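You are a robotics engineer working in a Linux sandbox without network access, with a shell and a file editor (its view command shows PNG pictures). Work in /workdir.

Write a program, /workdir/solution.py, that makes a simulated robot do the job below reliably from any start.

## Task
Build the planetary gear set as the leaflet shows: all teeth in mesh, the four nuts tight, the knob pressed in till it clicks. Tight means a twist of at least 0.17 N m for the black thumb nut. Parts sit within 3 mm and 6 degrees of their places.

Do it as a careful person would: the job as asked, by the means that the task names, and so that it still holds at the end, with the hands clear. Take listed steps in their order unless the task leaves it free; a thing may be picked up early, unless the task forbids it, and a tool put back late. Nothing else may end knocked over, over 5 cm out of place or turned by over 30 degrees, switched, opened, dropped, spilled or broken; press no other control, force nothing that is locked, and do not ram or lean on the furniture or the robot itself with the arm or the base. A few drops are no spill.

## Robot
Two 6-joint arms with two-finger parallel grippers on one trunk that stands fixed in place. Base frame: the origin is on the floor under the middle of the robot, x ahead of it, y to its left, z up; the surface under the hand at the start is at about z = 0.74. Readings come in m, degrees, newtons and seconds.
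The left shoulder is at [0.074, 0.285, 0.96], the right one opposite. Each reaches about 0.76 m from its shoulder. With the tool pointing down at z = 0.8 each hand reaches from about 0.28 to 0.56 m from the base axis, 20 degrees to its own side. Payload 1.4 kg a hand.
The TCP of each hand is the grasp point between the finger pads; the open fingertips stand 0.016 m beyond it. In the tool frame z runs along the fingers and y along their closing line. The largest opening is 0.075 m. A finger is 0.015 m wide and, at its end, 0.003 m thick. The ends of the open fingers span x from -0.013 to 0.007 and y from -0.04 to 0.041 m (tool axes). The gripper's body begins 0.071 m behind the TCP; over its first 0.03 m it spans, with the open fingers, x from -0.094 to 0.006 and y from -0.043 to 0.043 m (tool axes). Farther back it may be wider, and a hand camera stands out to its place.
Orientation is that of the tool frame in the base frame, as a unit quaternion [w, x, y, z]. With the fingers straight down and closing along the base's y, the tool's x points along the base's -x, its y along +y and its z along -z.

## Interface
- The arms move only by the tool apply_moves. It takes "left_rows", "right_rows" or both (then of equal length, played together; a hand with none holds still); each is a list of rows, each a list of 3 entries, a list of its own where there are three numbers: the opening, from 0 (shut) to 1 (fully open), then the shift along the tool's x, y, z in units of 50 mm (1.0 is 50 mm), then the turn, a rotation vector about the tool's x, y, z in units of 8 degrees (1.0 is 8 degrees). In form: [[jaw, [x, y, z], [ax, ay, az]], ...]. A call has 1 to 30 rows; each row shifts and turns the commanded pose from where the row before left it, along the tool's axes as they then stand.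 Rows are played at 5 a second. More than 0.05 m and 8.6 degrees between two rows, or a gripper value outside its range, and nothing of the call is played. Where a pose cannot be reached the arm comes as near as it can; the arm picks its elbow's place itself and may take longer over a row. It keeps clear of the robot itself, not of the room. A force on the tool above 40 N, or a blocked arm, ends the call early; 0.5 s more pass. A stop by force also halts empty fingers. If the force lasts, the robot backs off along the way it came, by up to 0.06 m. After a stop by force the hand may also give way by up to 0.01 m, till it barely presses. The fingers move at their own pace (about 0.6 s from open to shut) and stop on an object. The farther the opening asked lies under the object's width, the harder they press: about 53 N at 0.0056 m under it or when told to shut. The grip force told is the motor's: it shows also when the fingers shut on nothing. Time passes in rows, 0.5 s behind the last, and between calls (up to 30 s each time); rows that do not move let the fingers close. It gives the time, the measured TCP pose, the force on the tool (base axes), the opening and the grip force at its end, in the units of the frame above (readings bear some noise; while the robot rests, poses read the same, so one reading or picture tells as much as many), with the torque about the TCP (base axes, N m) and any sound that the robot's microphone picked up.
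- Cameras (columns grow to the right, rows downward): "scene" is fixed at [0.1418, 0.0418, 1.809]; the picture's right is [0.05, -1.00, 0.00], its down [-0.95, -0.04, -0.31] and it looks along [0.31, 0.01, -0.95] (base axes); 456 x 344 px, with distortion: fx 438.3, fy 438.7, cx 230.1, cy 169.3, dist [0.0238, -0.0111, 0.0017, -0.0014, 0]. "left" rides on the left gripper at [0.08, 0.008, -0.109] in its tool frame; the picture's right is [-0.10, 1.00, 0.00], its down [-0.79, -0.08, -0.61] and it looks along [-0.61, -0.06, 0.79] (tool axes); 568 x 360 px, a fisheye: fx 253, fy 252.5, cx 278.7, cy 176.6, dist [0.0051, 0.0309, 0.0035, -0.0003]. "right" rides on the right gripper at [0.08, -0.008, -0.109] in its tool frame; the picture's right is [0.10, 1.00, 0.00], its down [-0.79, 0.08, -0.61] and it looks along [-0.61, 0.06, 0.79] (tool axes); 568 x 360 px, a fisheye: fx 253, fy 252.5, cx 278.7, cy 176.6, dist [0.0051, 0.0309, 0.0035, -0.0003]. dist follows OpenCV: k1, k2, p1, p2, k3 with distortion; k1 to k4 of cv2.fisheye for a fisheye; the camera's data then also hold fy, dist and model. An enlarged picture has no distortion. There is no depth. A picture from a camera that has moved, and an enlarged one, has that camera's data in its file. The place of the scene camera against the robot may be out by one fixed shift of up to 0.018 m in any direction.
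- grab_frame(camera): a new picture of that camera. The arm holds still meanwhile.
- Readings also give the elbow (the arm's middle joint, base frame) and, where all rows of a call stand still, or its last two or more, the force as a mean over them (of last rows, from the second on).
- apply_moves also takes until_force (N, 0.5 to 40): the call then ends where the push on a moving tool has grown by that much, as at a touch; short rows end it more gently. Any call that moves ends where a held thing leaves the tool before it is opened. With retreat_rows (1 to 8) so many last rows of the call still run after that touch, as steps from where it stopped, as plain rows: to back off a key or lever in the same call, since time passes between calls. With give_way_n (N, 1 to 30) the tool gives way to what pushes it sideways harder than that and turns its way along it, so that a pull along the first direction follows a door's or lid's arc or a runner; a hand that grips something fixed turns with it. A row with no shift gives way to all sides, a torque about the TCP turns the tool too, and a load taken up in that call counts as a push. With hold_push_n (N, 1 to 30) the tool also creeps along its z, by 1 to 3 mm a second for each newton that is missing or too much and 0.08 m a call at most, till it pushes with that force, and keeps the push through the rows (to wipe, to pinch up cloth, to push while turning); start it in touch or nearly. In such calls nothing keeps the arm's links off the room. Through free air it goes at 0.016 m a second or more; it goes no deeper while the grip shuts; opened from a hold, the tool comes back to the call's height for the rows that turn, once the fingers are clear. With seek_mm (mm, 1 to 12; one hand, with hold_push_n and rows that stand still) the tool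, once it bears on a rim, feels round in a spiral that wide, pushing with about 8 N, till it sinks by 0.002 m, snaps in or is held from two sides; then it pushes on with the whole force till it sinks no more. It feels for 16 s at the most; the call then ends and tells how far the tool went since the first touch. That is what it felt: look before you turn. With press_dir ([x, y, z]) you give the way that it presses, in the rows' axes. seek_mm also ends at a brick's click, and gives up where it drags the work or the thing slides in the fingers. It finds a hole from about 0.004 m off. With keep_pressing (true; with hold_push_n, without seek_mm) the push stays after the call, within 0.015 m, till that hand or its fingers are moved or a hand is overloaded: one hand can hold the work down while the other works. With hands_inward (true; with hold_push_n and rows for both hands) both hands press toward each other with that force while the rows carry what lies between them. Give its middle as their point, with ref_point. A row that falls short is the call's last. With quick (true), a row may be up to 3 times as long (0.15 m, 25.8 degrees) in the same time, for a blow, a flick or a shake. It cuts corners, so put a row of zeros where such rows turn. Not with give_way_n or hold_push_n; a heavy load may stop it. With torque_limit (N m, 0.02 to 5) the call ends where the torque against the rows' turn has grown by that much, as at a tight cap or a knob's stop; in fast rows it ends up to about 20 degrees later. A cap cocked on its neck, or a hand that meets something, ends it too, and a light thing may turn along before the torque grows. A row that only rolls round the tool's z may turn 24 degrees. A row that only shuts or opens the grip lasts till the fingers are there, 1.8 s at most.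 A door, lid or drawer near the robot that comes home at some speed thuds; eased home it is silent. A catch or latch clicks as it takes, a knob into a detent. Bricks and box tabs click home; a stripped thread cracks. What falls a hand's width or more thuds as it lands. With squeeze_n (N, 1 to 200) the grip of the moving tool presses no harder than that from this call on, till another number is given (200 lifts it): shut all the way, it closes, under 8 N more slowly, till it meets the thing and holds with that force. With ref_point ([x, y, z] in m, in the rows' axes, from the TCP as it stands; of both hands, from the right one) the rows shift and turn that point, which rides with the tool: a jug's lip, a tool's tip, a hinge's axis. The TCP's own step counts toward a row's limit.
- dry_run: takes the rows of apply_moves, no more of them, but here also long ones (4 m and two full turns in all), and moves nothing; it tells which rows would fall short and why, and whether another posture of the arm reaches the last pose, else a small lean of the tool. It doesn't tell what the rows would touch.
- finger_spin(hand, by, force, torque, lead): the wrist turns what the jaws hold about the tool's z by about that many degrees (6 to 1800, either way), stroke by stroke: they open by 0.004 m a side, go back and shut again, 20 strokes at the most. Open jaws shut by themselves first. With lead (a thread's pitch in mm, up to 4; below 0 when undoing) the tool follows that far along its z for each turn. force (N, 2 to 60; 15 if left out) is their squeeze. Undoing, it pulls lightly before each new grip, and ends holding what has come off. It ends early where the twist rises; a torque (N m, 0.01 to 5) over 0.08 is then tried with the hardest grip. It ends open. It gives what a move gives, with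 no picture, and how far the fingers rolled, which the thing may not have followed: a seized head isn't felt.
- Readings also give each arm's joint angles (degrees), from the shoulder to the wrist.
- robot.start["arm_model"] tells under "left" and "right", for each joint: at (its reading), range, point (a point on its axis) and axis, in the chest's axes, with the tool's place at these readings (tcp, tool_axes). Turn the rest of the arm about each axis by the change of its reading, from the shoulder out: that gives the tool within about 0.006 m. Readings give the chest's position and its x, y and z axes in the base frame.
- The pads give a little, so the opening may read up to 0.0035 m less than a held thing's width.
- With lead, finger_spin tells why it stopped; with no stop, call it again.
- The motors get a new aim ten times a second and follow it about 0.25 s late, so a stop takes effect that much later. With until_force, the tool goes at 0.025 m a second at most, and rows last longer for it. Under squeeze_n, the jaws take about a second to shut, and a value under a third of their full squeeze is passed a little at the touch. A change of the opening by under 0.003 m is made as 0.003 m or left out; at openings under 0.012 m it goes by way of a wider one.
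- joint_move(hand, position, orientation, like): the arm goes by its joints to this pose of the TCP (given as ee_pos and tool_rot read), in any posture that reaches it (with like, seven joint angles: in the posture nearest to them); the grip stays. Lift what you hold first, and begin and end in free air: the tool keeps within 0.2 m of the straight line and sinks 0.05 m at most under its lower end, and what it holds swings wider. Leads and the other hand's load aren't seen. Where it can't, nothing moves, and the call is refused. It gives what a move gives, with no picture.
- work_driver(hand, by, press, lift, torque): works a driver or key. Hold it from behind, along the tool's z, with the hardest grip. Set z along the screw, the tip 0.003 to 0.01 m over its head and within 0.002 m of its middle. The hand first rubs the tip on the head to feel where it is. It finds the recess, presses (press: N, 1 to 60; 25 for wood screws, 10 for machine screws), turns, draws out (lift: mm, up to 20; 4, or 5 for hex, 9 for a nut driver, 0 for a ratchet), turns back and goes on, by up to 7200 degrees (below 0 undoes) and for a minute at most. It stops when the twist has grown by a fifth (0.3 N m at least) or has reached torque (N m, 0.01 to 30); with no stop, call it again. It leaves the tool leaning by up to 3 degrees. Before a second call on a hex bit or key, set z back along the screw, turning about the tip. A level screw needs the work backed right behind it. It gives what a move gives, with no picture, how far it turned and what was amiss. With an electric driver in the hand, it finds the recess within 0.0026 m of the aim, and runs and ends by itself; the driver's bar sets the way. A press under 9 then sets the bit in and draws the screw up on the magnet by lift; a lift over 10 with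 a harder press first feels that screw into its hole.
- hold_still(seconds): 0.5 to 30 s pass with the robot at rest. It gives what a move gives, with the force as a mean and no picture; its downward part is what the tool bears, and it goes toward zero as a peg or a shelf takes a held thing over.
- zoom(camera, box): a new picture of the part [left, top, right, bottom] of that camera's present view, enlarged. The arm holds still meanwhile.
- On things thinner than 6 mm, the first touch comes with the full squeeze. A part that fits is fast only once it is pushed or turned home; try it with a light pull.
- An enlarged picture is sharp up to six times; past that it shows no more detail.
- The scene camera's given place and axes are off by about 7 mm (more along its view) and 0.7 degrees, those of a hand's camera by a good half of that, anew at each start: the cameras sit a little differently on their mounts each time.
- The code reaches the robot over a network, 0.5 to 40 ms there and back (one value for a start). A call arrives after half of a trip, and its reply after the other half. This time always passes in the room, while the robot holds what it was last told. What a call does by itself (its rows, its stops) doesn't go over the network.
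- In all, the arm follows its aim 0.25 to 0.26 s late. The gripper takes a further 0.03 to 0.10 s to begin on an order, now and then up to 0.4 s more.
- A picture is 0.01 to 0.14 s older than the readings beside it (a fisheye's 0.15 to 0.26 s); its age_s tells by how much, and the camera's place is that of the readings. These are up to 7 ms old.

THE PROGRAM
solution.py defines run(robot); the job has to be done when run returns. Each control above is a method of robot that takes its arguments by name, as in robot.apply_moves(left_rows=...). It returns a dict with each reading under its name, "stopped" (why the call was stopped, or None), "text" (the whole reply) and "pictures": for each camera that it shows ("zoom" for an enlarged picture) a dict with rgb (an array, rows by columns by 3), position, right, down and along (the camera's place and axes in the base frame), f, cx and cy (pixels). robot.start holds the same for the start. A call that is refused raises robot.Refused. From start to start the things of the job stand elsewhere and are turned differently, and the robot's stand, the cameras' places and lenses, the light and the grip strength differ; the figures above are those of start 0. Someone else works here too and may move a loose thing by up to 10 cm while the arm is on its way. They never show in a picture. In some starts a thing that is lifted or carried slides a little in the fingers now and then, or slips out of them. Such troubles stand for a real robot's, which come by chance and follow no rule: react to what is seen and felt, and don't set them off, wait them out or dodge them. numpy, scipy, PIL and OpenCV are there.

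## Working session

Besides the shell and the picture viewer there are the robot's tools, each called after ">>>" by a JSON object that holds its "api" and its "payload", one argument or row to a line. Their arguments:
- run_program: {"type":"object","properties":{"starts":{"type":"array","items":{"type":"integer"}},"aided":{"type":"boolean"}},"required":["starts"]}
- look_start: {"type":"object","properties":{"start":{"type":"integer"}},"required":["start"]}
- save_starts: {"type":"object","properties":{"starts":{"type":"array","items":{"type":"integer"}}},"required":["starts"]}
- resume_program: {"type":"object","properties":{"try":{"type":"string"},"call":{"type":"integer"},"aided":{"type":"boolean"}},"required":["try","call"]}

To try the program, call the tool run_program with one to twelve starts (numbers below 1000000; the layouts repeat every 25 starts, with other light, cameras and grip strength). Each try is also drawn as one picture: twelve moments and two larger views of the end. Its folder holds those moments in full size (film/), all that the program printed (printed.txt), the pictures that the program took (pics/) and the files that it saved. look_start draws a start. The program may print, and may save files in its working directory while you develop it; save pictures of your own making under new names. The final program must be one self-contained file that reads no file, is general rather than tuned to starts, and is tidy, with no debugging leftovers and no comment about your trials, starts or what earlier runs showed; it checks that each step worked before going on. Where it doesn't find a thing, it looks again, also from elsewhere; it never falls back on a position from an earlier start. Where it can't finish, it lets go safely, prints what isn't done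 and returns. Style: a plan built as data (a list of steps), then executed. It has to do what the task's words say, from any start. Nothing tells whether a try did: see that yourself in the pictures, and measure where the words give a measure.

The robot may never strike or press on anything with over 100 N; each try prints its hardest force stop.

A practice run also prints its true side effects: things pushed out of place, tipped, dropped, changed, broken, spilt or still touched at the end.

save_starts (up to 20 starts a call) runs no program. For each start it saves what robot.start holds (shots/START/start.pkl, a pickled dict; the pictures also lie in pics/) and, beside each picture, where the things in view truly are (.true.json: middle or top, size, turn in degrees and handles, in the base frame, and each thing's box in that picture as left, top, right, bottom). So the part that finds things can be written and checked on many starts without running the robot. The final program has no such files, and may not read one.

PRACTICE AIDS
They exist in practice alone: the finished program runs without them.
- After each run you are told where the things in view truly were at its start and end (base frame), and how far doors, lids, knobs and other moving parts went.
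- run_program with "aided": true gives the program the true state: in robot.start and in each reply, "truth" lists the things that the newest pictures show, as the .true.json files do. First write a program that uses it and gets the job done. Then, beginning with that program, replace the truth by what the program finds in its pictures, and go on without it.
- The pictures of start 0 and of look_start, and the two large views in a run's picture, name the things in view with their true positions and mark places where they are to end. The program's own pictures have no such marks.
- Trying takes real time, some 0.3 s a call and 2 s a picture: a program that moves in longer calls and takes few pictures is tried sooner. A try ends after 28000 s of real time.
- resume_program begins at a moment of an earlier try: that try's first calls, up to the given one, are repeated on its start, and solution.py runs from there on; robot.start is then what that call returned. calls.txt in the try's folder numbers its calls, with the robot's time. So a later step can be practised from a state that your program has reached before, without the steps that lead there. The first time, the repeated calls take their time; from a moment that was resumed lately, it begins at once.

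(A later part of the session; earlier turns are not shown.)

```bash
cd /workdir; cat src/30_vision.py
```

```text
# ---------------------------------------------------------------- pictures and model fitting

CHROMA = {"blue": (0.15, 0.28, 0.57), "orange": (0.62, 0.27, 0.11), "yellow": (0.54, 0.42, 0.04),
          "brass": (0.48, 0.36, 0.16), "green": (0.21, 0.52, 0.27), "red": (0.68, 0.17, 0.15),
          "sky": (0.264, 0.337, 0.399)}
RIVALS = {"red": ("orange",), "orange": ("red", "brass"), "brass": ("orange",)}
MOST_TILT = {RING: 30 * DEG, BRIDGE: 30 * DEG, BUSHING: 90 * DEG, PLANET: np.pi, SUN: np.pi, NUT: np.pi, KNOB: np.pi}
SPOT_RADII = {RING: (55, 64, 75), BRIDGE: (0, 24, 54), PLANET: (0, 16, 30), SUN: (0, 16, 30), KNOB: (0, 14, 55),
              NUT: (0, 12, 20), BUSHING: (0, 6, 22)}


def likeness(rgb, colour):
    """0 to 1: how much of a part's colour there is in each pixel, whatever its brightness."""
    total = rgb.sum(-1, keepdims=True)
    chroma = (rgb - total / 3) / (total + 12)
    wanted = np.array(CHROMA[colour], np.float32) - np.float32(1 / 3)
    along = chroma @ (wanted / (wanted @ wanted))
    across = norm(chroma - along[..., None] * wanted) / norm(wanted)
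    return np.clip(along, 0, 1) * np.exp(-(across / (0.1 + 0.25 * np.clip(along, 0, 2))) ** 2)


class View:
    """A picture with its lens and its camera's pose."""

    def __init__(self, picture, frame, gains=1.0, angles=None):
        self.rgb, self.frame, self.angles = (picture["rgb"] * gains).astype(np.float32), frame, angles
        self.focal = np.array([picture["f"], picture.get("fy", picture["f"])])
        self.centre = np.array([picture["cx"], picture["cy"]])
        self.bend = np.array(picture["dist"]) if picture.get("model") == "fisheye" else None
        self.blurs = {}
        self.number = picture.get("number")  #dev

    @property
    def eye(self):
        return self.frame[:3, 3]

    def stretch(self, angle):
        return angle * (1 + np.polyval(np.r_[self.bend[::-1], 0], angle ** 2))

    def project(self, points):
        local = (np.asarray(points) - self.eye) @ self.frame[:3, :3]
        if self.bend is None:
            return self.centre + self.focal * local[..., :2] / np.maximum(local[..., 2:], 1e-4)
        radius = norm(local[..., :2])[..., None] + 1e-12
        angle = np.minimum(np.arctan2(radius, local[..., 2:]), 1.6)
        return self.centre + self.focal * local[..., :2] / radius * self.stretch(angle)

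    def rays(self, pixels):
        plane = (np.asarray(pixels, float) - self.centre) / self.focal
        radius = norm(plane)[..., None] + 1e-12
        angles = np.linspace(0, 1.6, 400)
        angle = np.arctan(radius) if self.bend is None else np.interp(radius, self.stretch(angles), angles)
        return np.concatenate([plane / radius * np.sin(angle), np.cos(angle)], -1) @ self.frame[:3, :3].T

    def on_level(self, pixels, height):
        rays = self.rays(pixels)
        return self.eye + rays * ((height - self.eye[2]) / np.minimum(rays[..., 2:], -0.02))

    def covers(self, pixels, margin=2):
        return ((pixels >= margin) & (pixels < np.array(self.rgb.shape[1::-1]) - 1 - margin)).all(-1)

    def sample(self, pixels, blur):
        if blur not in self.blurs:
            self.blurs[blur] = cv2.GaussianBlur(self.rgb, (0, 0), blur)
        grid = np.asarray(pixels, np.float32)
        return cv2.remap(self.blurs[blur], grid[..., 0], grid[..., 1], cv2.INTER_LINEAR, borderMode=cv2.BORDER_REPLICATE)


def first_hits(eye, rays, things):
    """The distance along each ray to the nearest of the things, and the colour there."""
    distance, colour = np.full(len(rays), np.inf), np.full(len(rays), "none", "U8")
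    for shape, frame in things:
        local_eye, local_rays = carry(inverse(frame), eye), rays @ frame[:3, :3]
        for piece in shape.pieces:
            found = piece.hit(local_eye, local_rays)
            colour[found < distance] = piece.colour
            distance = np.minimum(distance, found)
    return distance, colour


def visible_edges(view, shape, frame, others, limit=1400):
    """Edge points of a model that the camera sees, with their direction and the colours on both sides."""
    members, found = [(shape, np.eye(4)), *shape.riders], []
    for member, place in members:
        eye = carry(inverse(frame @ place), view.eye)
        for piece in filter(lambda piece: piece.edges, member.pieces):
            points, tangents, first, second, lengths = piece.edges
            sight = unit(points - eye)
            a, b = (first * sight).sum(1) < 0, (second * sight).sum(1) < 0
            outline = a != b
            keep = outline | (a & b & ((first * second).sum(1) < 0.8))
            side = np.cross(tangents[keep], sight[keep])
            outward = unit(side) * np.where(((first + second)[keep] * side).sum(1) < 0, -1, 1)[:, None]
            found.append((carry(place, points[keep]), outward @ place[:3, :3].T, outline[keep], lengths[keep] * norm(side),
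                          np.full(keep.sum(), piece.colour, "U8")))
    points, outward, outline, lengths, colour = (np.concatenate(column) for column in zip(*found))
    some, limit = np.flatnonzero(view.covers(view.project(carry(frame, points)), 4)), limit + 150 * len(shape.riders)
    if len(some) > limit:
        some = some[np.linspace(0, len(some) - 1, limit).astype(int)]
    sight = carry(frame, points[some] + outward[some] * outline[some, None] * 0.4 * MM) - view.eye
    distance, behind = first_hits(view.eye, unit(sight), [(member, frame @ place) for member, place in members] + list(others))
    seen = distance > norm(sight) - 1.2 * MM
    behind = np.where(outline[some], behind, colour[some])[seen]
    some = some[seen]
    return points[some], outward[some], lengths[some], colour[some], behind


class Profiles:
    """The picture's edge strength across each visible model edge."""

    def __init__(self, view, shape, frame, others, reach):
        self.view = view
        self.points, outward, lengths, colour, behind = visible_edges(view, shape, frame, others)
        self.count = len(self.points)
        if self.count < 5:
            return
        self.pixels = view.project(carry(frame, self.points))
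        across = view.project(carry(frame, self.points + outward * 0.1 * MM)) - self.pixels
        self.normals, self.scale = unit(across), norm(across) / (0.1 * MM)
        self.step = max(0.75, round(max(reach, 1.6 * MM) * np.median(self.scale) / 14 * 2) / 2)
        self.offsets = np.arange(-18, 19) * self.step
        line = self.pixels[:, None] + self.normals[:, None] * self.offsets[:, None]
        aside = self.normals[:, None, ::-1] * [1, -1] * 2 * self.step
        lines = [view.sample(line + k * aside, max(0.8, self.step * 0.8)) for k in (-1, 0, 1)]
        rgb = sum(lines) / 3
        self.slope = norm(np.roll(rgb, -1, 1) - np.roll(rgb, 1, 1))
        inner, outer = np.roll(rgb, 3, 1), np.roll(rgb, -3, 1)
        level = (inner + outer).mean(-1) / 2 + 20
        strength = np.sqrt(np.clip((self.slope - 0.7 * norm(lines[0] - lines[2])) / level, 0, 1))
        self.sure = (colour != behind) & np.isin(colour, [*CHROMA, "black", "dark", "slate"])
        for name in set(colour[self.sure]):
            rows = self.sure & (colour == name)
            if name == "black":
                drop = np.log((outer[rows].mean(-1) + 8) / (inner[rows].mean(-1) + 8)) / 0.6
                drop *= np.clip(2 * (rgb[rows].mean(-1).min(1, keepdims=True) + 12) / (inner[rows].mean(-1) + 12) - 0.5, 0, 1)
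            elif name == "slate":
                drop = np.maximum(0.6, np.log((outer[rows].mean(-1) + 8) / (inner[rows].mean(-1) + 8)) / 0.1)
                drop *= np.clip(2 - 7 * np.ptp(inner[rows], axis=-1) / (inner[rows].max(-1) + 25), 0, 1)
            elif name == "dark":
                drop = np.log((outer[rows].mean(-1) + 8) / (inner[rows].mean(-1) + 8)) / 0.3
            else:
                drop = (likeness(inner[rows], name) - likeness(outer[rows], name)) / 0.5
            strength[rows] *= np.clip(drop, 0, 1)
        peak = (self.slope >= np.roll(self.slope, 1, 1)) & (self.slope > np.roll(self.slope, -1, 1))
        peak[:, :3] = peak[:, -3:] = False
        self.strength = strength * peak * view.covers(line)
        before, after = np.roll(self.slope, 1, 1), np.roll(self.slope, -1, 1)
        self.places = self.offsets + self.step * 0.5 * (after - before) / np.maximum(2 * self.slope - before - after, 1e-6)
        self.weights = lengths / lengths.mean() * np.where(self.sure, 1.0, 0.4 if reach < 2.5 * MM else 0.03)

    def match(self, frame, width):
        """Each point's distance in pixels to the likeliest picture edge, and that edge's strength."""
        moved = ((self.view.project(carry(frame, self.points)) - self.pixels) * self.normals).sum(1)
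        gaps = self.places - moved[:, None]
        votes = self.strength * np.exp(-0.5 * (gaps / np.maximum(width * self.scale, 0.8)[:, None]) ** 2)
        best = np.arange(self.count), votes.argmax(1)
        return gaps[best], np.minimum(votes[best] / 0.35, 1)

    def jacobian(self, frame, pivot):
        world = carry(frame, self.points)
        here = self.view.project(world)
        slope = np.stack([((self.view.project(world + axis * 1e-5) - here) * self.normals).sum(1) / 1e-5 for axis in np.eye(3)], 1)
        return np.hstack([slope, np.cross(world - pivot, slope)])


@dataclass
class Fit:
    frame: np.ndarray
    score: float = 0.0
    seen: float = 0.0
    information: np.ndarray = field(default_factory=lambda: np.zeros((6, 6)))

    def merit(self):
        return self.score


def fit_shape(views, shape, guess, others=(), reaches=(4, 2, 1, 0.6), shift=20 * MM, turn=30 * DEG, prior=None):
    """Refines a part's pose until its edges lie on those of the pictures.

    reaches: how far, in mm, each pass looks for edges. shift and turn: how far the pose may stray from
    the prior, for all axes or for each. The score is the share of the outline that was matched.
    """
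    prior = guess if prior is None else prior
    stiffness = np.r_[np.ones(3) / shift, np.ones(3) / turn] ** 2
    fit = Fit(guess)
    for reach in reaches:
        sets = [Profiles(view, shape, fit.frame, others, reach * MM) for view in views]
        sets = [edges for edges in sets if edges.count >= 5]
        if not sets:
            return Fit(fit.frame)
        for width in reach * MM * np.array([0.6, 0.45, 0.3, 0.2]):
            pivot = carry(fit.frame, shape.middle)
            stray = np.r_[pivot - carry(prior, shape.middle), rotvec(fit.frame[:3, :3] @ prior[:3, :3].T)]
            fit.information, pull = np.zeros((6, 6)), -stiffness * stray
            for edges in sets:
                gaps, votes = edges.match(fit.frame, width)
                jacobian = edges.jacobian(fit.frame, pivot)
                weights = edges.weights * votes / (8 * np.maximum(width * edges.scale, 0.8) ** 2)
                fit.information += jacobian.T @ (jacobian * weights[:, None])
                pull += jacobian.T @ (weights * gaps)
            step = np.linalg.solve(fit.information + np.diag(stiffness), pull)
            fit.frame = shifted(turned(fit.frame, rot(step[3:]), pivot), step[:3])
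    votes = np.concatenate([edges.match(fit.frame, 0.2 * MM)[1] for edges in sets])
    weights = np.concatenate([edges.weights * np.where(edges.sure, 1.0, 0.25) for edges in sets])
    fit.score, fit.seen = float(votes @ weights / weights.sum()), float(weights.sum())
    return fit


def fit_spins(views, shape, guess, others=(), **options):
    """The best fit out of guesses that are spread over the part's turn about its axis."""
    count = int(np.ceil(shape.period * shape.radius / min(9 * MM, shape.period * shape.radius / 3 + 1e-9))) or 1
    guesses = [guess @ pose(rz(shape.period * k / count)) for k in range(count)]
    fits = [fit_shape(views, shape, frame, others, **options) for frame in guesses]
    return max(fits, key=Fit.merit)


def attitudes(shape, most_tilt):
    """Turns of a part that cover, coarsely, all the ways it can lie."""
    spins = np.arange(0, shape.period or 1, {BRIDGE: 10, PLANET: 10, SUN: 10, NUT: 18}.get(shape, 90) * DEG)
    return [rz(way) @ ry(slant) @ rz(turn - way) for slant in np.arange(0, most_tilt + 1e-6, 15 * DEG)
            for way in np.linspace(0, 2 * np.pi, int(20 * np.sin(slant)) + 1, False) for turn in spins]


def search_shape(view, shape, near, floor, most_tilt):
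    """Poses, best first, in which a part that rests on the floor has its edges on those of the picture."""
    cell = max(0.5 * MM, shape.size / 70)
    shrink, reach = norm(near - view.eye) / view.focal[0] / cell, int((0.016 + shape.size / 8) / cell)
    rgb = cv2.resize(view.rgb, None, fx=shrink, fy=shrink, interpolation=cv2.INTER_AREA)

    def directions(image, faint, power):
        """The way in which the image falls off, as a complex number; squared, it has no sign."""
        slope = -(cv2.Sobel(np.float32(image), -1, 1, 0) + 1j * cv2.Sobel(np.float32(image), -1, 0, 1))
        way = (slope / (np.abs(slope) + 1e-9)) ** power * np.abs(slope) / (np.abs(slope) + faint)
        return np.pad(cv2.GaussianBlur(np.dstack([way.real, way.imag]), (0, 0), 1), ((300, 300), (300, 300), (0, 0)))

    light = np.log(rgb.mean(-1) + 8)
    fields = {piece.colour: directions(likeness(rgb, piece.colour) if piece.colour in CHROMA else -light, 0.6, 1) for piece in shape.pieces}
    fields["any"], found = directions(light, 0.25, 2), []
    for rotation in attitudes(shape, most_tilt):
        middle = view.on_level(view.project(near), floor - ((shape.points - shape.middle) @ rotation[2]).min())
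        frame = pose(rotation, middle - rotation @ shape.middle)
        points, outward, lengths, colour, behind = visible_edges(view, shape, frame, (), 400)
        if len(points) < 20:
            continue
        pixels = view.project(carry(frame, points))
        ways = unit(view.project(carry(frame, points + outward * 0.1 * MM)) - pixels) @ [1, 1j]
        cells = ((pixels + 0.5) * shrink).astype(int)
        (left, top), (right, bottom), votes, total = cells.min(0), cells.max(0) + 1, 0, 0
        for name, picture in fields.items():
            marks = ways ** 2 * lengths * 0.5 if name == "any" else ways * lengths * ((colour == name) & (behind != name))
            stamp = np.zeros((bottom - top, right - left, 2), np.float32)
            np.add.at(stamp, (cells[:, 1] - top, cells[:, 0] - left), np.c_[marks.real, marks.imag])
            window = picture[300 + top - reach:300 + bottom + reach, 300 + left - reach:300 + right + reach]
            votes, total = votes + cv2.matchTemplate(window, stamp, cv2.TM_CCORR), total + np.abs(marks).sum()
        move = np.array(np.unravel_index(votes.argmax(), votes.shape)[::-1]) - reach
        found.append((votes.max() / total ** 0.6, shifted(frame, view.on_level(view.project(middle) + move / shrink, middle[2]) - middle)))
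    return [frame for _, frame in sorted(found, key=lambda entry: -entry[0])]


def resting(shape, frame, floor):
    return shifted(frame, UP * (floor - carry(frame, shape.points)[:, 2].min()))


def recognise(view, shape, near, floor, others, upright):
    """Fits, best first, of a part that lies about there: only standing, or in any way."""
    starts = []
    for frame in search_shape(view, shape, near, floor, 0 if upright else MOST_TILT[shape]):
        if len(starts) < 6 and all(angle_between(frame[:3, 2], other[:3, 2]) > 22 * DEG for other in starts):
            starts.append(frame)
    fits = []
    for start in starts:
        fit = fit_spins([view], shape, start, others, reaches=(3, 2, 1.2), shift=np.array([8, 8, 4]) * MM, turn=(3 if upright else 12) * DEG)
        fits.append(fit_shape([view], shape, fit.frame, others, (1.5, 1, 0.6), np.array([8, 8, 4]) * MM, 12 * DEG, resting(shape, fit.frame, floor)))
    return sorted(fits, key=Fit.merit, reverse=True)


def white_balance(view):
    """Gains that make the grey table in a picture neutral."""
    rgb = view.rgb[20:140, 150:420].reshape(-1, 3) + 1
    return 1 / np.median(rgb / rgb.mean(1, keepdims=True), axis=0)


class Plan:
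    """A wide picture redrawn as seen from above, for things of about the given height."""
    STEP = 1.25 * MM

    def __init__(self, view, height, fingers):
        span = np.arange(-0.3, 0.3, self.STEP)
        middle = view.eye + unit(view.frame[:3, 2] * [1, 1, 0]) * 0.12
        self.points = np.stack(np.broadcast_arrays(middle[0] + span[:, None], middle[1] + span, height), -1)
        pixels = view.project(self.points).astype(np.float32)
        hidden = np.zeros(view.rgb.shape[:2], np.uint8)
        hidden[280:] = 1
        for piece in fingers[0].pieces:
            outline = view.project(carry(fingers[1], piece.mesh.reshape(-1, 3)))
            cv2.fillConvexPoly(hidden, cv2.convexHull(outline.astype(np.int32)), 1)
        hidden = cv2.remap(cv2.dilate(hidden, np.ones((9, 9))), pixels[..., 0], pixels[..., 1], cv2.INTER_NEAREST)
        self.view, self.rgb = view, view.sample(pixels, 0.7)
        self.tint = np.ptp(self.rgb, axis=-1) / (self.rgb.max(-1) + 25)
        steep = -unit(self.points - view.eye)[..., 2] > 0.5
        self.valid = view.covers(pixels) & (hidden == 0) & steep & (norm(pixels - view.centre) < 270)

    def disc(self, radius):
        size = 2 * int(radius / self.STEP) + 1
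        return cv2.getStructuringElement(cv2.MORPH_ELLIPSE, (size, size))

    def darkness(self, radius):
        """How much darker than their surroundings the things narrower than twice the radius are."""
        light = np.log(self.rgb.max(-1) + 10)
        return cv2.morphologyEx(light, cv2.MORPH_BLACKHAT, self.disc(radius)) * self.valid

    def share(self, marks, inner, outer):
        """For each cell, the mean of the marks in the band between two radii around it."""
        size = int(outer / self.STEP) + 1
        radius = np.hypot(*np.mgrid[-size:size + 1, -size:size + 1]) * self.STEP
        stamp = ((radius >= inner) & (radius <= outer)).astype(np.float32)
        return cv2.filter2D(np.float32(marks), -1, stamp / stamp.sum(), borderType=cv2.BORDER_CONSTANT)

    def rim(self):
        """How plainly the likeliest black rim shows, and its middle."""
        lines = np.clip(self.darkness(7 * MM), 0, 0.7) * (likeness(self.rgb, "blue") < 0.2)
        votes = np.max([self.share(lines, radius - 2.5 * MM, radius + 2.5 * MM) for radius in np.array([65, 69, 73]) * MM], 0)
        return float(votes.max()), self.points[np.unravel_index(votes.argmax(), votes.shape)]

    def dark_discs(self):
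        """For each cell, how much darker a disc the size of a nut is than nearly all sides around it."""
        light = cv2.GaussianBlur(np.log(self.rgb.max(-1) + 10), (0, 0), 1)
        steps = np.round(circle(1 / self.STEP, 16)[:, None] * np.array([[8], [15], [18]]) * MM).astype(int)
        inside, near, far = np.moveaxis([[np.roll(light, step, (0, 1)) for step in ray] for ray in steps], 1, 0)
        contrast = np.sort(np.maximum(near, far) - np.maximum(inside, inside.mean(0)), 0)[2:9].mean(0)
        return np.clip(contrast / 0.6, 0, 1) * self.share(self.tint < 0.2, 0, 0.01) ** 2 * (self.share(self.valid, 0, 0.016) > 0.9)

    def spots(self, shape):
        """Where parts of this kind seem to lie on the grey table, as (votes, point)."""
        inner, outer, around = np.array(SPOT_RADII[shape]) * MM
        if shape is NUT:
            votes = self.share(self.dark_discs(), 0, 2 * MM)
        else:
            rivals = [likeness(self.rgb, other) for other in RIVALS.get(shape.colour, ())]
            own = likeness(self.rgb, shape.colour)
            marks = np.clip(2 * own - 0.4, 0, 1) * self.valid * np.all([own > rival for rival in rivals], 0)
            votes = self.share(marks, inner, outer) - 2 * self.share(marks, around, around + 5 * MM)
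        votes *= self.share((self.tint < 0.16) | ~self.valid, around, around + 0.02) > 0.5
        peaks = (votes > 0.25) & (votes == cv2.dilate(votes, np.ones((2 * int(outer / self.STEP) + 5,) * 2)))
        return list(zip(votes[peaks], self.points[peaks]))

    def shows(self, point):
        cell = np.round((point - self.points[0, 0])[:2] / self.STEP).astype(int)
        return bool((cell > 8).all() and (cell < len(self.valid) - 8).all() and self.valid[cell[0] - 8:cell[0] + 8, cell[1] - 8:cell[1] + 8].all())

    def bin_cells(self):
        """The points of the plan that the light blue bin covers."""
        marks = cv2.morphologyEx(np.uint8((likeness(self.rgb, "sky") > 0.45) & (likeness(self.rgb, "blue") < 0.45) & self.valid),
                                 cv2.MORPH_OPEN, self.disc(4 * MM))
        _, labels, stats, _ = cv2.connectedComponentsWithStats(marks)
        large = np.isin(labels, np.flatnonzero(stats[1:, 4] * self.STEP ** 2 > 0.04 ** 2) + 1)
        if large.any():
            return cv2.fillConvexPoly(np.zeros_like(marks), cv2.convexHull(np.int32(np.argwhere(large)[:, ::-1])), 1) > 0
        return large


def landmarks(views):
    """Points in the room that two of the pictures agree on."""
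    sift, features, points = cv2.SIFT_create(), [], [np.zeros((0, 3))]
    for view in views:
        keys, looks = sift.detectAndCompute(np.uint8(np.clip(view.rgb.mean(-1), 0, 255)), None)
        if len(keys) > 10:
            features.append((view.eye, view.rays([key.pt for key in keys]), looks))
    for (eye, rays, looks), (other_eye, other_rays, other_looks) in combinations(features, 2):
        pairs = [(a.queryIdx, a.trainIdx) for a, b in cv2.BFMatcher().knnMatch(looks, other_looks, 2) if a.distance < 0.75 * b.distance]
        first, second = rays[[a for a, _ in pairs]], other_rays[[b for _, b in pairs]]
        across = np.cross(first, second)
        depth = (np.cross(other_eye - eye, second) * across).sum(1) / (norm(across) ** 2 + 1e-12)
        good = (np.abs(unit(across) @ (other_eye - eye)) < 5 * MM) & (norm(across) > 0.2) & (depth > 0.1)
        points.append((eye + first * depth[:, None])[good])
    return np.vstack(points)
```

```bash
cd /workdir; cat src/40_arm.py src/50_bench.py
```

```text
# ---------------------------------------------------------------- the arms

SHOULDERS = {"left": np.array([0.06, 0.3, 0.96]), "right": np.array([0.06, -0.3, 0.96])}
JOINT_LOW = np.array([-120, -70, 26, -82, -80, -110]) * DEG
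JOINT_HIGH = np.array([120, 110, 165, 82, 80, 110]) * DEG
STIFFNESS = np.array([80.0, 80, 80, 10, 10, 10])
FRICTION = np.array([0.18, 0.65, 0.45, 0.35, 0.26, 0.27]) * DEG
BACKLASH = np.array([0.11, 0, 0, 0, 0.09, 0.1]) * DEG
DEAD_BAND = FRICTION + BACKLASH
SLIP = np.array([0.07, 0.15, 0.15, 0.1, 0.08, 0.08]) * DEG
JOINT_SETS = [np.flatnonzero([k >> j & 1 for j in range(6)]) for k in range(1, 64)]
FULL_OPENING = 75 * MM
POINTING_DOWN = np.diag([-1.0, 1.0, -1.0])


def links(side, angles):
    """The tool's pose, and a point and the axis of each joint."""
    first = pose(rz(angles[0]), SHOULDERS[side])
    second = first @ pose(ry(angles[1]), [0.02, 0, 0])
    third = second @ pose(ry(angles[2] - np.pi / 2), [0, 0, 0.264])
    fourth = third @ pose(ry(angles[3]), [0.245, 0, 0.06])
    fifth = fourth @ pose(rz(-angles[4]), [0.074, 0, 0])
    tool = fifth @ pose(rx(angles[5])) @ pose(ry(np.pi / 2), [0.1663, 0, -0.044])
    points = np.array([frame[:3, 3] for frame in (first, second, third, fourth, fifth, fifth)])
    return tool, points, np.array([UP, second[:3, 1], third[:3, 1], fourth[:3, 1], -fifth[:3, 2], fifth[:3, 0]])


def joint_angles(side, tool):
    """The angles that give a tool pose; where it is too far, those of the stretched arm."""
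    wrist = carry(tool, [-0.044, 0, -0.1663]) - SHOULDERS[side]
    turn = heading(wrist)
    axes = rz(-turn) @ tool[:3, :3]
    sway, pitch = -np.arcsin(np.clip(axes[1, 2], -1, 1)), np.arctan2(-axes[2, 2], axes[0, 2])
    out, up = np.hypot(*wrist[:2]) - 0.02 - 0.074 * np.cos(pitch), wrist[2] + 0.074 * np.sin(pitch)
    span, way = np.clip(np.hypot(out, up), 0.05, 0.5137), np.arctan2(out, up)
    lift = way - np.arccos((0.264 ** 2 + span ** 2 - 0.245 ** 2 - 0.06 ** 2) / (0.528 * span))
    forearm = np.arctan2(0.264 * np.cos(lift) - span * np.cos(way), span * np.sin(way) - 0.264 * np.sin(lift)) + np.arctan2(0.06, 0.245)
    roll = (ry(pitch) @ rz(-sway)).T @ axes @ ry(-np.pi / 2)
    return np.array([turn, lift, forearm - lift + np.pi / 2, pitch - forearm, sway, np.arctan2(roll[2, 1], roll[1, 1])])


def joint_rates(side, angles, point):
    """How a point that rides with the tool shifts and turns with each joint."""
    _, points, axes = links(side, angles)
    return np.hstack([np.cross(axes, point - points), axes]).T


def aimed(position, facing=0.0, lean=0.0):
    """A tool pose that points down, with the camera behind it as seen along facing, and leans that way."""
    return pose(rz(facing) @ ry(-lean) @ POINTING_DOWN, position)


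def camera_pose(picture):
    left, _, right = np.linalg.svd(np.array([picture["right"], picture["down"], picture["along"]]).T)
    return pose(left @ right, picture["position"])


class Arm:
    """One arm, driven in true poses: it allows for its joints' offsets and for their friction."""

    def __init__(self, robot, side):
        self.robot, self.side, self.sign = robot, side, 1 if side == "left" else -1
        self.offsets, self.sag, self.trend, self.lag, self.slack = np.zeros((5, 6))
        self.held, self.gains, self.in_step = None, np.ones(3), True
        self.take(robot.start)
        self.opening = self.width
        self.command = self.aim = self.angles
        self.lens = robot.grab_frame(camera=side)["pictures"][side]
        self.given_mount = inverse(links(side, self.angles)[0]) @ camera_pose(self.lens)
        self.mount = self.finger_mount = self.given_mount

    def take(self, reply):
        """Notes a reply's readings; the rounded pose and joint angles together are finer than either."""
        w, x, y, z = reply[f"{self.side}_tool_rot"]
        read = pose(Rotation.from_quat([x, y, z, w]).as_matrix(), reply[f"{self.side}_ee_pos"])
        angles = (np.array(reply[f"{self.side}_joint angles"])[[0, 1, 3, 4, 5, 6]] - [0, 0, 0, 0, 90, 0]) * DEG
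        angles *= [-self.sign, 1, 1, 1, -self.sign, -self.sign]
        tool = links(self.side, angles)[0]
        weights = np.repeat([1 / (0.06 * MM), 1 / (0.06 * DEG)], 3) * 0.03 * DEG
        rates = weights[:, None] * joint_rates(self.side, angles, tool[:3, 3])
        self.motors = angles + np.linalg.solve(rates.T @ rates + np.eye(6), rates.T @ (weights * difference(read, tool)))
        self.width, self.reply = reply[f"{self.side}_grip_width"], reply
        return reply

    @property
    def angles(self):
        return self.motors - self.slack

    def tool_at(self, angles):
        return links(self.side, angles + self.offsets)[0]

    @property
    def tool(self):
        return self.tool_at(self.angles)

    @property
    def goal(self):
        return self.tool_at(self.aim)

    def solve(self, tool):
        """The joint readings for a pose, or for the nearest one that is within reach."""
        return np.clip(joint_angles(self.side, tool) - self.offsets, JOINT_LOW, JOINT_HIGH)

    def strain(self, tool):
        """How awkward a pose is for the arm; infinite where it is out of reach."""
        angles = self.solve(tool)
        leeway = np.minimum(angles - JOINT_LOW, JOINT_HIGH - angles).min()
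        if leeway <= 0:
            return np.inf
        return max(0, 1 - leeway / (14 * DEG)) ** 2 + 0.5 * angles[4] ** 2 + 0.2 * angles[5] ** 2

    def play(self, commands, rest=0, **options):
        """Sends commanded joint angles as rows."""
        jaw = float(np.clip(self.opening / FULL_OPENING, 0, 1))
        rows, here, way = [], links(self.side, self.command)[0], np.zeros(6)
        slack, motors = self.slack, self.motors
        for command in commands:
            lag, way = self.lag + command - self.command, way + np.abs(command - self.command)
            self.lag = np.clip(lag, -FRICTION, FRICTION)
            self.slack = np.clip(self.slack + lag - self.lag, -BACKLASH, BACKLASH)
            there = links(self.side, command)[0]
            step = inverse(here) @ there
            turn = rotvec(step[:3, :3])
            count = int(max(norm(step[:3, 3]) / 0.048, norm(turn) / (8.3 * DEG))) + 1
            rows += [[jaw, (rot(turn * k / count).T @ step[:3, 3] / count / 0.05).tolist(), (turn / count / (8 * DEG)).tolist()]
                     for k in range(count)]
            here, self.command = there, command
        rows += [[jaw, [0, 0, 0], [0, 0, 0]]] * rest
        for first in range(0, len(rows), 30):
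            reply = self.take(self.robot.apply_moves(**{f"{self.side}_rows": rows[first:first + 30]}, **options))
            if reply["stopped"] or "out of reach" in reply["text"]:
                self.rebase()
                return False
        self.slack = np.where(way < 1.2 * DEG, np.clip(slack + self.motors - motors, -BACKLASH, BACKLASH), self.slack)
        return True

    def rebase(self):
        """After a stop or a move that the robot steered itself, goes on from where the arm is."""
        self.aim, self.command, self.trend, self.in_step = self.angles, self.angles + self.sag, np.zeros(6), False

    def get_in_step(self):
        """In free air, tells the robot the commanded pose outright."""
        self.aim, self.trend, self.sag = np.clip(self.aim, JOINT_LOW, JOINT_HIGH), np.zeros(6), np.clip(self.sag, -0.5 * DEG, 0.5 * DEG)
        self.command = self.aim + self.sag
        tool = links(self.side, self.command)[0]
        self.take(self.robot.joint_move(hand=self.side, position=tool[:3, 3].tolist(), like=list(self.reply[f"{self.side}_joint angles"]),
                                        orientation=np.roll(Rotation.from_matrix(tool[:3, :3]).as_quat(), 1).tolist()))
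        self.in_step = True

    def learn_sag(self):
        """At rest in free air, what the joints lag beyond their friction is put down to sag."""
        lag = self.command - self.angles - self.sag
        beyond = lag - np.clip(lag, -1.2 * DEAD_BAND, 1.2 * DEAD_BAND)
        self.sag = self.sag + 0.6 * beyond + 0.3 * (np.abs(self.trend) > 0.99) * (lag - DEAD_BAND * self.trend)

    def relax(self):
        """Takes the command back to where the arm is, so that it presses on nothing."""
        self.aim, self.trend = self.angles, np.zeros(6)
        return self.play([self.aim + self.sag])

    def lead(self, angles, push=(0, 0, 0)):
        """The command that brings the joints to these angles against their friction, with a push at the fingertips."""
        self.trend = np.clip(self.trend + (angles - self.aim) / (0.15 * DEG), -1, 1)
        self.aim = angles
        load = np.array(push) @ joint_rates(self.side, angles + self.offsets, carry(self.goal, UP * 0.02))[:3]
        return angles + self.sag + DEAD_BAND * self.trend + load / STIFFNESS

    def line(self, target, pace, push=(0, 0, 0)):
        start = self.goal
        turn = norm(rotvec(start[:3, :3].T @ target[:3, :3]))
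        count = int(max(norm(target[:3, 3] - start[:3, 3]), turn * 0.27) / pace) + 1
        return [self.lead(self.solve(blend(start, target, (k + 1) / count)), push) for k in range(count)]

    def glide(self, *targets, pace=0.03, push=(0, 0, 0), rest=0, **options):
        """Moves in straight lines, by pace metres a row."""
        return self.play([command for target in targets for command in self.line(target, pace, push)], rest, **options)

    def settle(self, target, point=(0, 0, 0), tolerance=0.6 * MM, tries=4):
        """Nudges the joints that help most until a point of the tool is where the target pose has it."""
        scale = np.array([1, 1, 0.5, 0.06, 0.06, 0.05])
        for attempt in range(tries + 1):
            tool = self.tool
            miss = scale * difference(target, tool, point)
            if norm(miss) < tolerance * (1 + 0.1 * attempt) or attempt == tries:
                break
            rates = scale[:, None] * joint_rates(self.side, self.angles + self.offsets, carry(tool, point))
            options = []
            for joints in JOINT_SETS:
                change = np.zeros(6)
                change[joints] = np.linalg.lstsq(rates[:, joints], miss, rcond=None)[0]
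                options.append((norm(rates @ change - miss) ** 2 + ((rates[:, joints] * SLIP[joints]) ** 2).sum(), tuple(change)))
            change = np.array(min(options)[1])
            way, lag = np.sign(change), self.command - self.angles - self.sag
            lag = np.where(way == 0, np.clip(lag, -0.7 * DEAD_BAND, 0.7 * DEAD_BAND), way * np.maximum(way * lag, 0.9 * DEAD_BAND))
            self.aim, self.trend = self.angles + change, np.clip(lag / DEAD_BAND, -1, 1)
            self.play([self.aim + self.sag + lag], rest=1)
        return norm(miss)

    def set_opening(self, opening, rest=1, **options):
        self.opening = opening
        return self.play([], rest, **options)

    def view(self, picture):
        angles = joint_angles(self.side, camera_pose(picture) @ inverse(self.given_mount)) - self.slack
        return View(picture, self.tool_at(angles) @ self.mount, self.gains, angles)

    def glance(self):
        return self.view(self.robot.grab_frame(camera=self.side)["pictures"][self.side])

    def zoom(self, points, margin=1.2):
        """An enlarged picture of the place where these points are, or None if that is out of view."""
        pixels = View(self.lens, self.tool @ self.mount).project(points)
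        low, high, bounds = pixels.min(0), pixels.max(0), np.array(self.lens["rgb"].shape[1::-1])
        half = np.clip((high - low).max() * margin / 2, 40, bounds.min() / 2)
        if ((low + high) / 2 < 0).any() or ((low + high) / 2 > bounds).any():
            return None
        middle = np.clip((low + high) / 2, half, bounds - half)
        box = np.r_[middle - half, middle + half].round().astype(int).tolist()
        return self.view(self.robot.zoom(camera=self.side, box=box)["pictures"]["zoom"])

    def fingers(self):
        return finger_shape(round(self.width, 4)), self.tool

    def in_view(self):
        """What the hand itself puts before its camera."""
        return [self.fingers()] + ([(self.held.shape, self.tool @ self.held.frame)] if self.held else [])

    def find_fingers(self, view):
        """Corrects the camera's place on the hand from a picture of the open fingers."""
        tool = view.frame @ inverse(self.mount)
        fits = [fit_shape([view], finger_shape(round(self.width, 4)), shifted(tool, view.frame[:3, 2] * depth), (), (9, 6, 4, 2, 1, 0.6),
                          10 * MM, 0.4 * DEG) for depth in (-14 * MM, 0, 14 * MM)]
        best = max(fits, key=Fit.merit)
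        if best.score > 0.5:
            self.mount = self.finger_mount = inverse(best.frame) @ view.frame
        return best.score > 0.5


def calibrate(arms, sightings):
    """Finds the joints' offsets and the cameras' mounts that make all sightings of the level base agree.

    A sighting is (arm, joint angles, the base in the camera's frame, the number of the place where it stood).
    """
    spread = np.r_[np.array([1, 1, 1.2, 1.5, 2.5, 4]) * DEG, [0.5 * MM] * 3, [0.4 * DEG] * 3]
    noise = np.array([0.5 * MM, 0.6 * MM, 0.6 * MM, 0.15 * DEG, 0.15 * DEG, 0.2 * DEG])
    places = {place: arm.tool_at(angles) @ arm.mount @ seen for arm, angles, seen, place in sightings}

    def misses(values):
        for arm, own in zip(arms, values[:12 * len(arms)].reshape(-1, 12) * spread):
            arm.offsets, arm.mount = own[:6], shifted(turned(arm.finger_mount, rot(own[9:]), UP * 16 * MM), own[6:9])
        level = {place: pose(rz(spin(frame) + turn * DEG), np.r_[frame[:2, 3] + np.array([x, y]) * MM, TABLE])
                 for (place, frame), (x, y, turn) in zip(places.items(), values[12 * len(arms):].reshape(-1, 3))}
        gaps = [difference(arm.tool_at(angles) @ arm.mount @ seen, level[place]) for arm, angles, seen, place in sightings]
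        gaps = np.array(gaps)
        gaps[:, 5] = wrap(gaps[:, 5], BASE.period)
        return np.r_[(gaps / noise).ravel(), values[:12 * len(arms)]]

    start = np.r_[np.ravel([np.r_[arm.offsets / spread[:6], np.zeros(6)] for arm in arms]), np.zeros(3 * len(places))]
    rough = least_squares(misses, start, loss="soft_l1", f_scale=3, max_nfev=8).x
    return misses(least_squares(misses, rough, loss="cauchy", f_scale=2, max_nfev=12).x)[:6 * len(sightings)].reshape(-1, 6) * noise


# ---------------------------------------------------------------- what is known of the table

BIN_TOP, LEAFLET_SLOPE = TABLE + 0.086, np.tan(29 * DEG)


class Relief:
    """How high things stand on the table, cell by cell."""
    CORNER, CELL, COUNT = np.array([0.1, -0.8]), 1 * MM, np.array([800, 1600])

    def __init__(self, heights=TABLE):
        self.heights, self.grown = np.full(self.COUNT, heights, np.float32), {}

    def cells(self, points):
        index = np.clip(((points[..., :2] - self.CORNER) / self.CELL).astype(int), 0, self.COUNT - 1)
        return index[..., 0], index[..., 1]

    def add(self, points):
        np.maximum.at(self.heights, self.cells(points), points[:, 2].astype(np.float32))
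        self.grown = {}
        return self

    def add_slope(self, foot, skew, middle):
        """A card that leans away from the robot, with its foot at x = foot + skew * y."""
        x, y = (self.CORNER[k] + np.arange(self.COUNT[k]) * self.CELL for k in range(2))
        rise = np.minimum((x[:, None] - foot - skew * y) / LEAFLET_SLOPE, 0.3) * (np.abs(y - middle) < 0.26)
        self.heights, self.grown = np.maximum(self.heights, (TABLE + rise).astype(np.float32)), {}
        return self

    def room(self, points, margin):
        """How far the points are, at the least, above whatever stands within the margin of them."""
        if margin not in self.grown:
            self.grown[margin] = cv2.dilate(self.heights, np.ones((2 * round(margin / self.CELL) + 1,) * 2, np.uint8))
        return (points[..., 2] - self.grown[margin][self.cells(points)]).min(-1)

    def shows(self, eye, point):
        """Whether the line of sight to a point is free, but for its last stretch."""
        return self.room(np.linspace(eye, point + unit(eye - point) * 0.035, 40), 2 * MM) > 0


@dataclass(eq=False)
class Thing:
    """A loose part. Until it is measured from near by, its frame only tells about where it is."""
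    shape: Shape
    frame: np.ndarray
    votes: float = 1.0
    measured: bool = False
    failures: int = 0

    @property
    def middle(self):
        return carry(self.frame, self.shape.middle)

    @property
    def bottom(self):
        return carry(self.frame, self.shape.points)[:, 2].min()

    def skin(self):
        if self.measured or self.shape is not KNOB:
            return carry(self.frame, self.shape.skin)
        return carry(self.frame, PLANET.skin * 1.4)


class Bench:
    """The base with the parts that are on it, the loose parts, and the things that must not be touched."""

    def __init__(self):
        self.base, self.built, self.loose, self.empty_spots, self.surveyed = None, {}, [], [], False
        self.furniture = Relief().add_slope(0.63, 0, 0.08)
        self.unknown = Relief(self.furniture.heights)
        self.unknown.heights[280:] = np.maximum(self.unknown.heights[280:], TABLE + 0.05)
        self.unknown.heights[250:, :520] = BIN_TOP

    def assembly(self, without=None):
        """The base and the parts on it, as (shape, frame)."""
        return [(BASE, self.base)] + [(step.shape, self.base @ frame) for step, frame in self.built.items() if step is not without]

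    def relief(self, without=None):
        relief = Relief((self.furniture if self.surveyed else self.unknown).heights)
        for thing in self.loose:
            if thing is not without:
                relief.add(thing.skin())
        for shape, frame in self.assembly(without) if self.base is not None and without is not BASE else ():
            relief.add(carry(frame, shape.skin))
        return relief

    def note_furniture(self, views):
        """Finds the leaflet by the marks printed on it, and the bin by its colour. Each view comes with its fingers."""
        points = landmarks([view for view, _ in views])
        feet = points[:, 0] - (points[:, 2] - TABLE) * LEAFLET_SLOPE
        marks = (points[:, 2] > TABLE + 0.04) & (points[:, 2] < TABLE + 0.3) & (np.abs(feet - self.base[0, 3] - 0.15) < 0.1)
        feet, sides = feet[marks], points[marks, 1]
        lines = [(foot, skew) for foot in np.arange(0.58, 0.8, 0.004) for skew in np.arange(-0.26, 0.27, 0.02)]
        foot, skew = max(lines, key=lambda line: np.exp(-((feet - line[0] - line[1] * sides) / 0.008) ** 2).sum())
        on_card = np.abs(feet - foot - skew * sides) < 0.01
        if on_card.sum() >= 12:
            self.furniture = Relief().add_slope(foot - 6 * MM, skew, np.percentile(sides[on_card], [2, 98]).mean())
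        for view, fingers in views:
            low, high = Plan(view, TABLE, fingers), Plan(view, BIN_TOP, fingers)
            self.furniture.add(high.points[low.bin_cells() & high.bin_cells()])
        self.surveyed = True

    def note_parts(self, views, wanted):
        """Adds the likeliest unknown parts that wide pictures show, up to the wanted number of each kind."""
        plans = [Plan(view, TABLE + 0.016, fingers) for view, fingers in views]
        for shape in SPOT_RADII:
            missing = wanted.count(shape) - len(self.parts(shape))
            spots = [spot for plan in plans if missing > 0 for spot in plan.spots(shape) if self.in_the_open(spot[1], plan.view.eye)]
            found = []
            while spots:
                best = max(spots, key=lambda spot: spot[0])[1]
                near = [norm(point - best) < 0.012 + shape.size / 4 for _, point in spots]
                votes, points = zip(*compress(spots, near))
                point, spots = np.average(points, 0, votes), list(compress(spots, np.logical_not(near)))
                doubts = sum(other is shape and norm((point - spot)[:2]) < 0.012 + shape.size / 4 for other, spot in self.empty_spots)
                found.append((sum(votes) / (1 + max(len(votes), sum(plan.shows(point) for plan in plans))) / 10 ** doubts, point))
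            for votes, point in sorted(found, key=lambda spot: -spot[0]):
                if len(self.parts(shape)) < wanted.count(shape) and self.is_vacant(point, shape):
                    self.loose.append(Thing(shape, pose(position=[*point[:2], TABLE + 5 * MM]), votes))

    def parts(self, shape):
        return [thing for thing in self.loose if thing.shape is shape]

    def in_the_open(self, point, eye):
        return 0.17 < point[0] < 0.76 and -0.6 < point[1] < 0.72 and self.furniture.room(np.linspace(eye, point, 60), MM) > 0

    def is_vacant(self, point, shape):
        """Whether no known part lies at a point."""
        known = [(thing.shape, thing.frame) for thing in self.loose] + self.assembly()[1:]
        if shape is NUT:
            known += [(BASE, self.base)]
        for other, frame in known:
            distance = norm((point - carry(frame, other.middle))[:2])
            if {RING: 0.045, BASE: 0.06}.get(other, 0) * (other is not shape) <= distance < {BASE: 0.08, BRIDGE: 0.04}.get(other, other.radius + 8 * MM):
                return False
        return True
```

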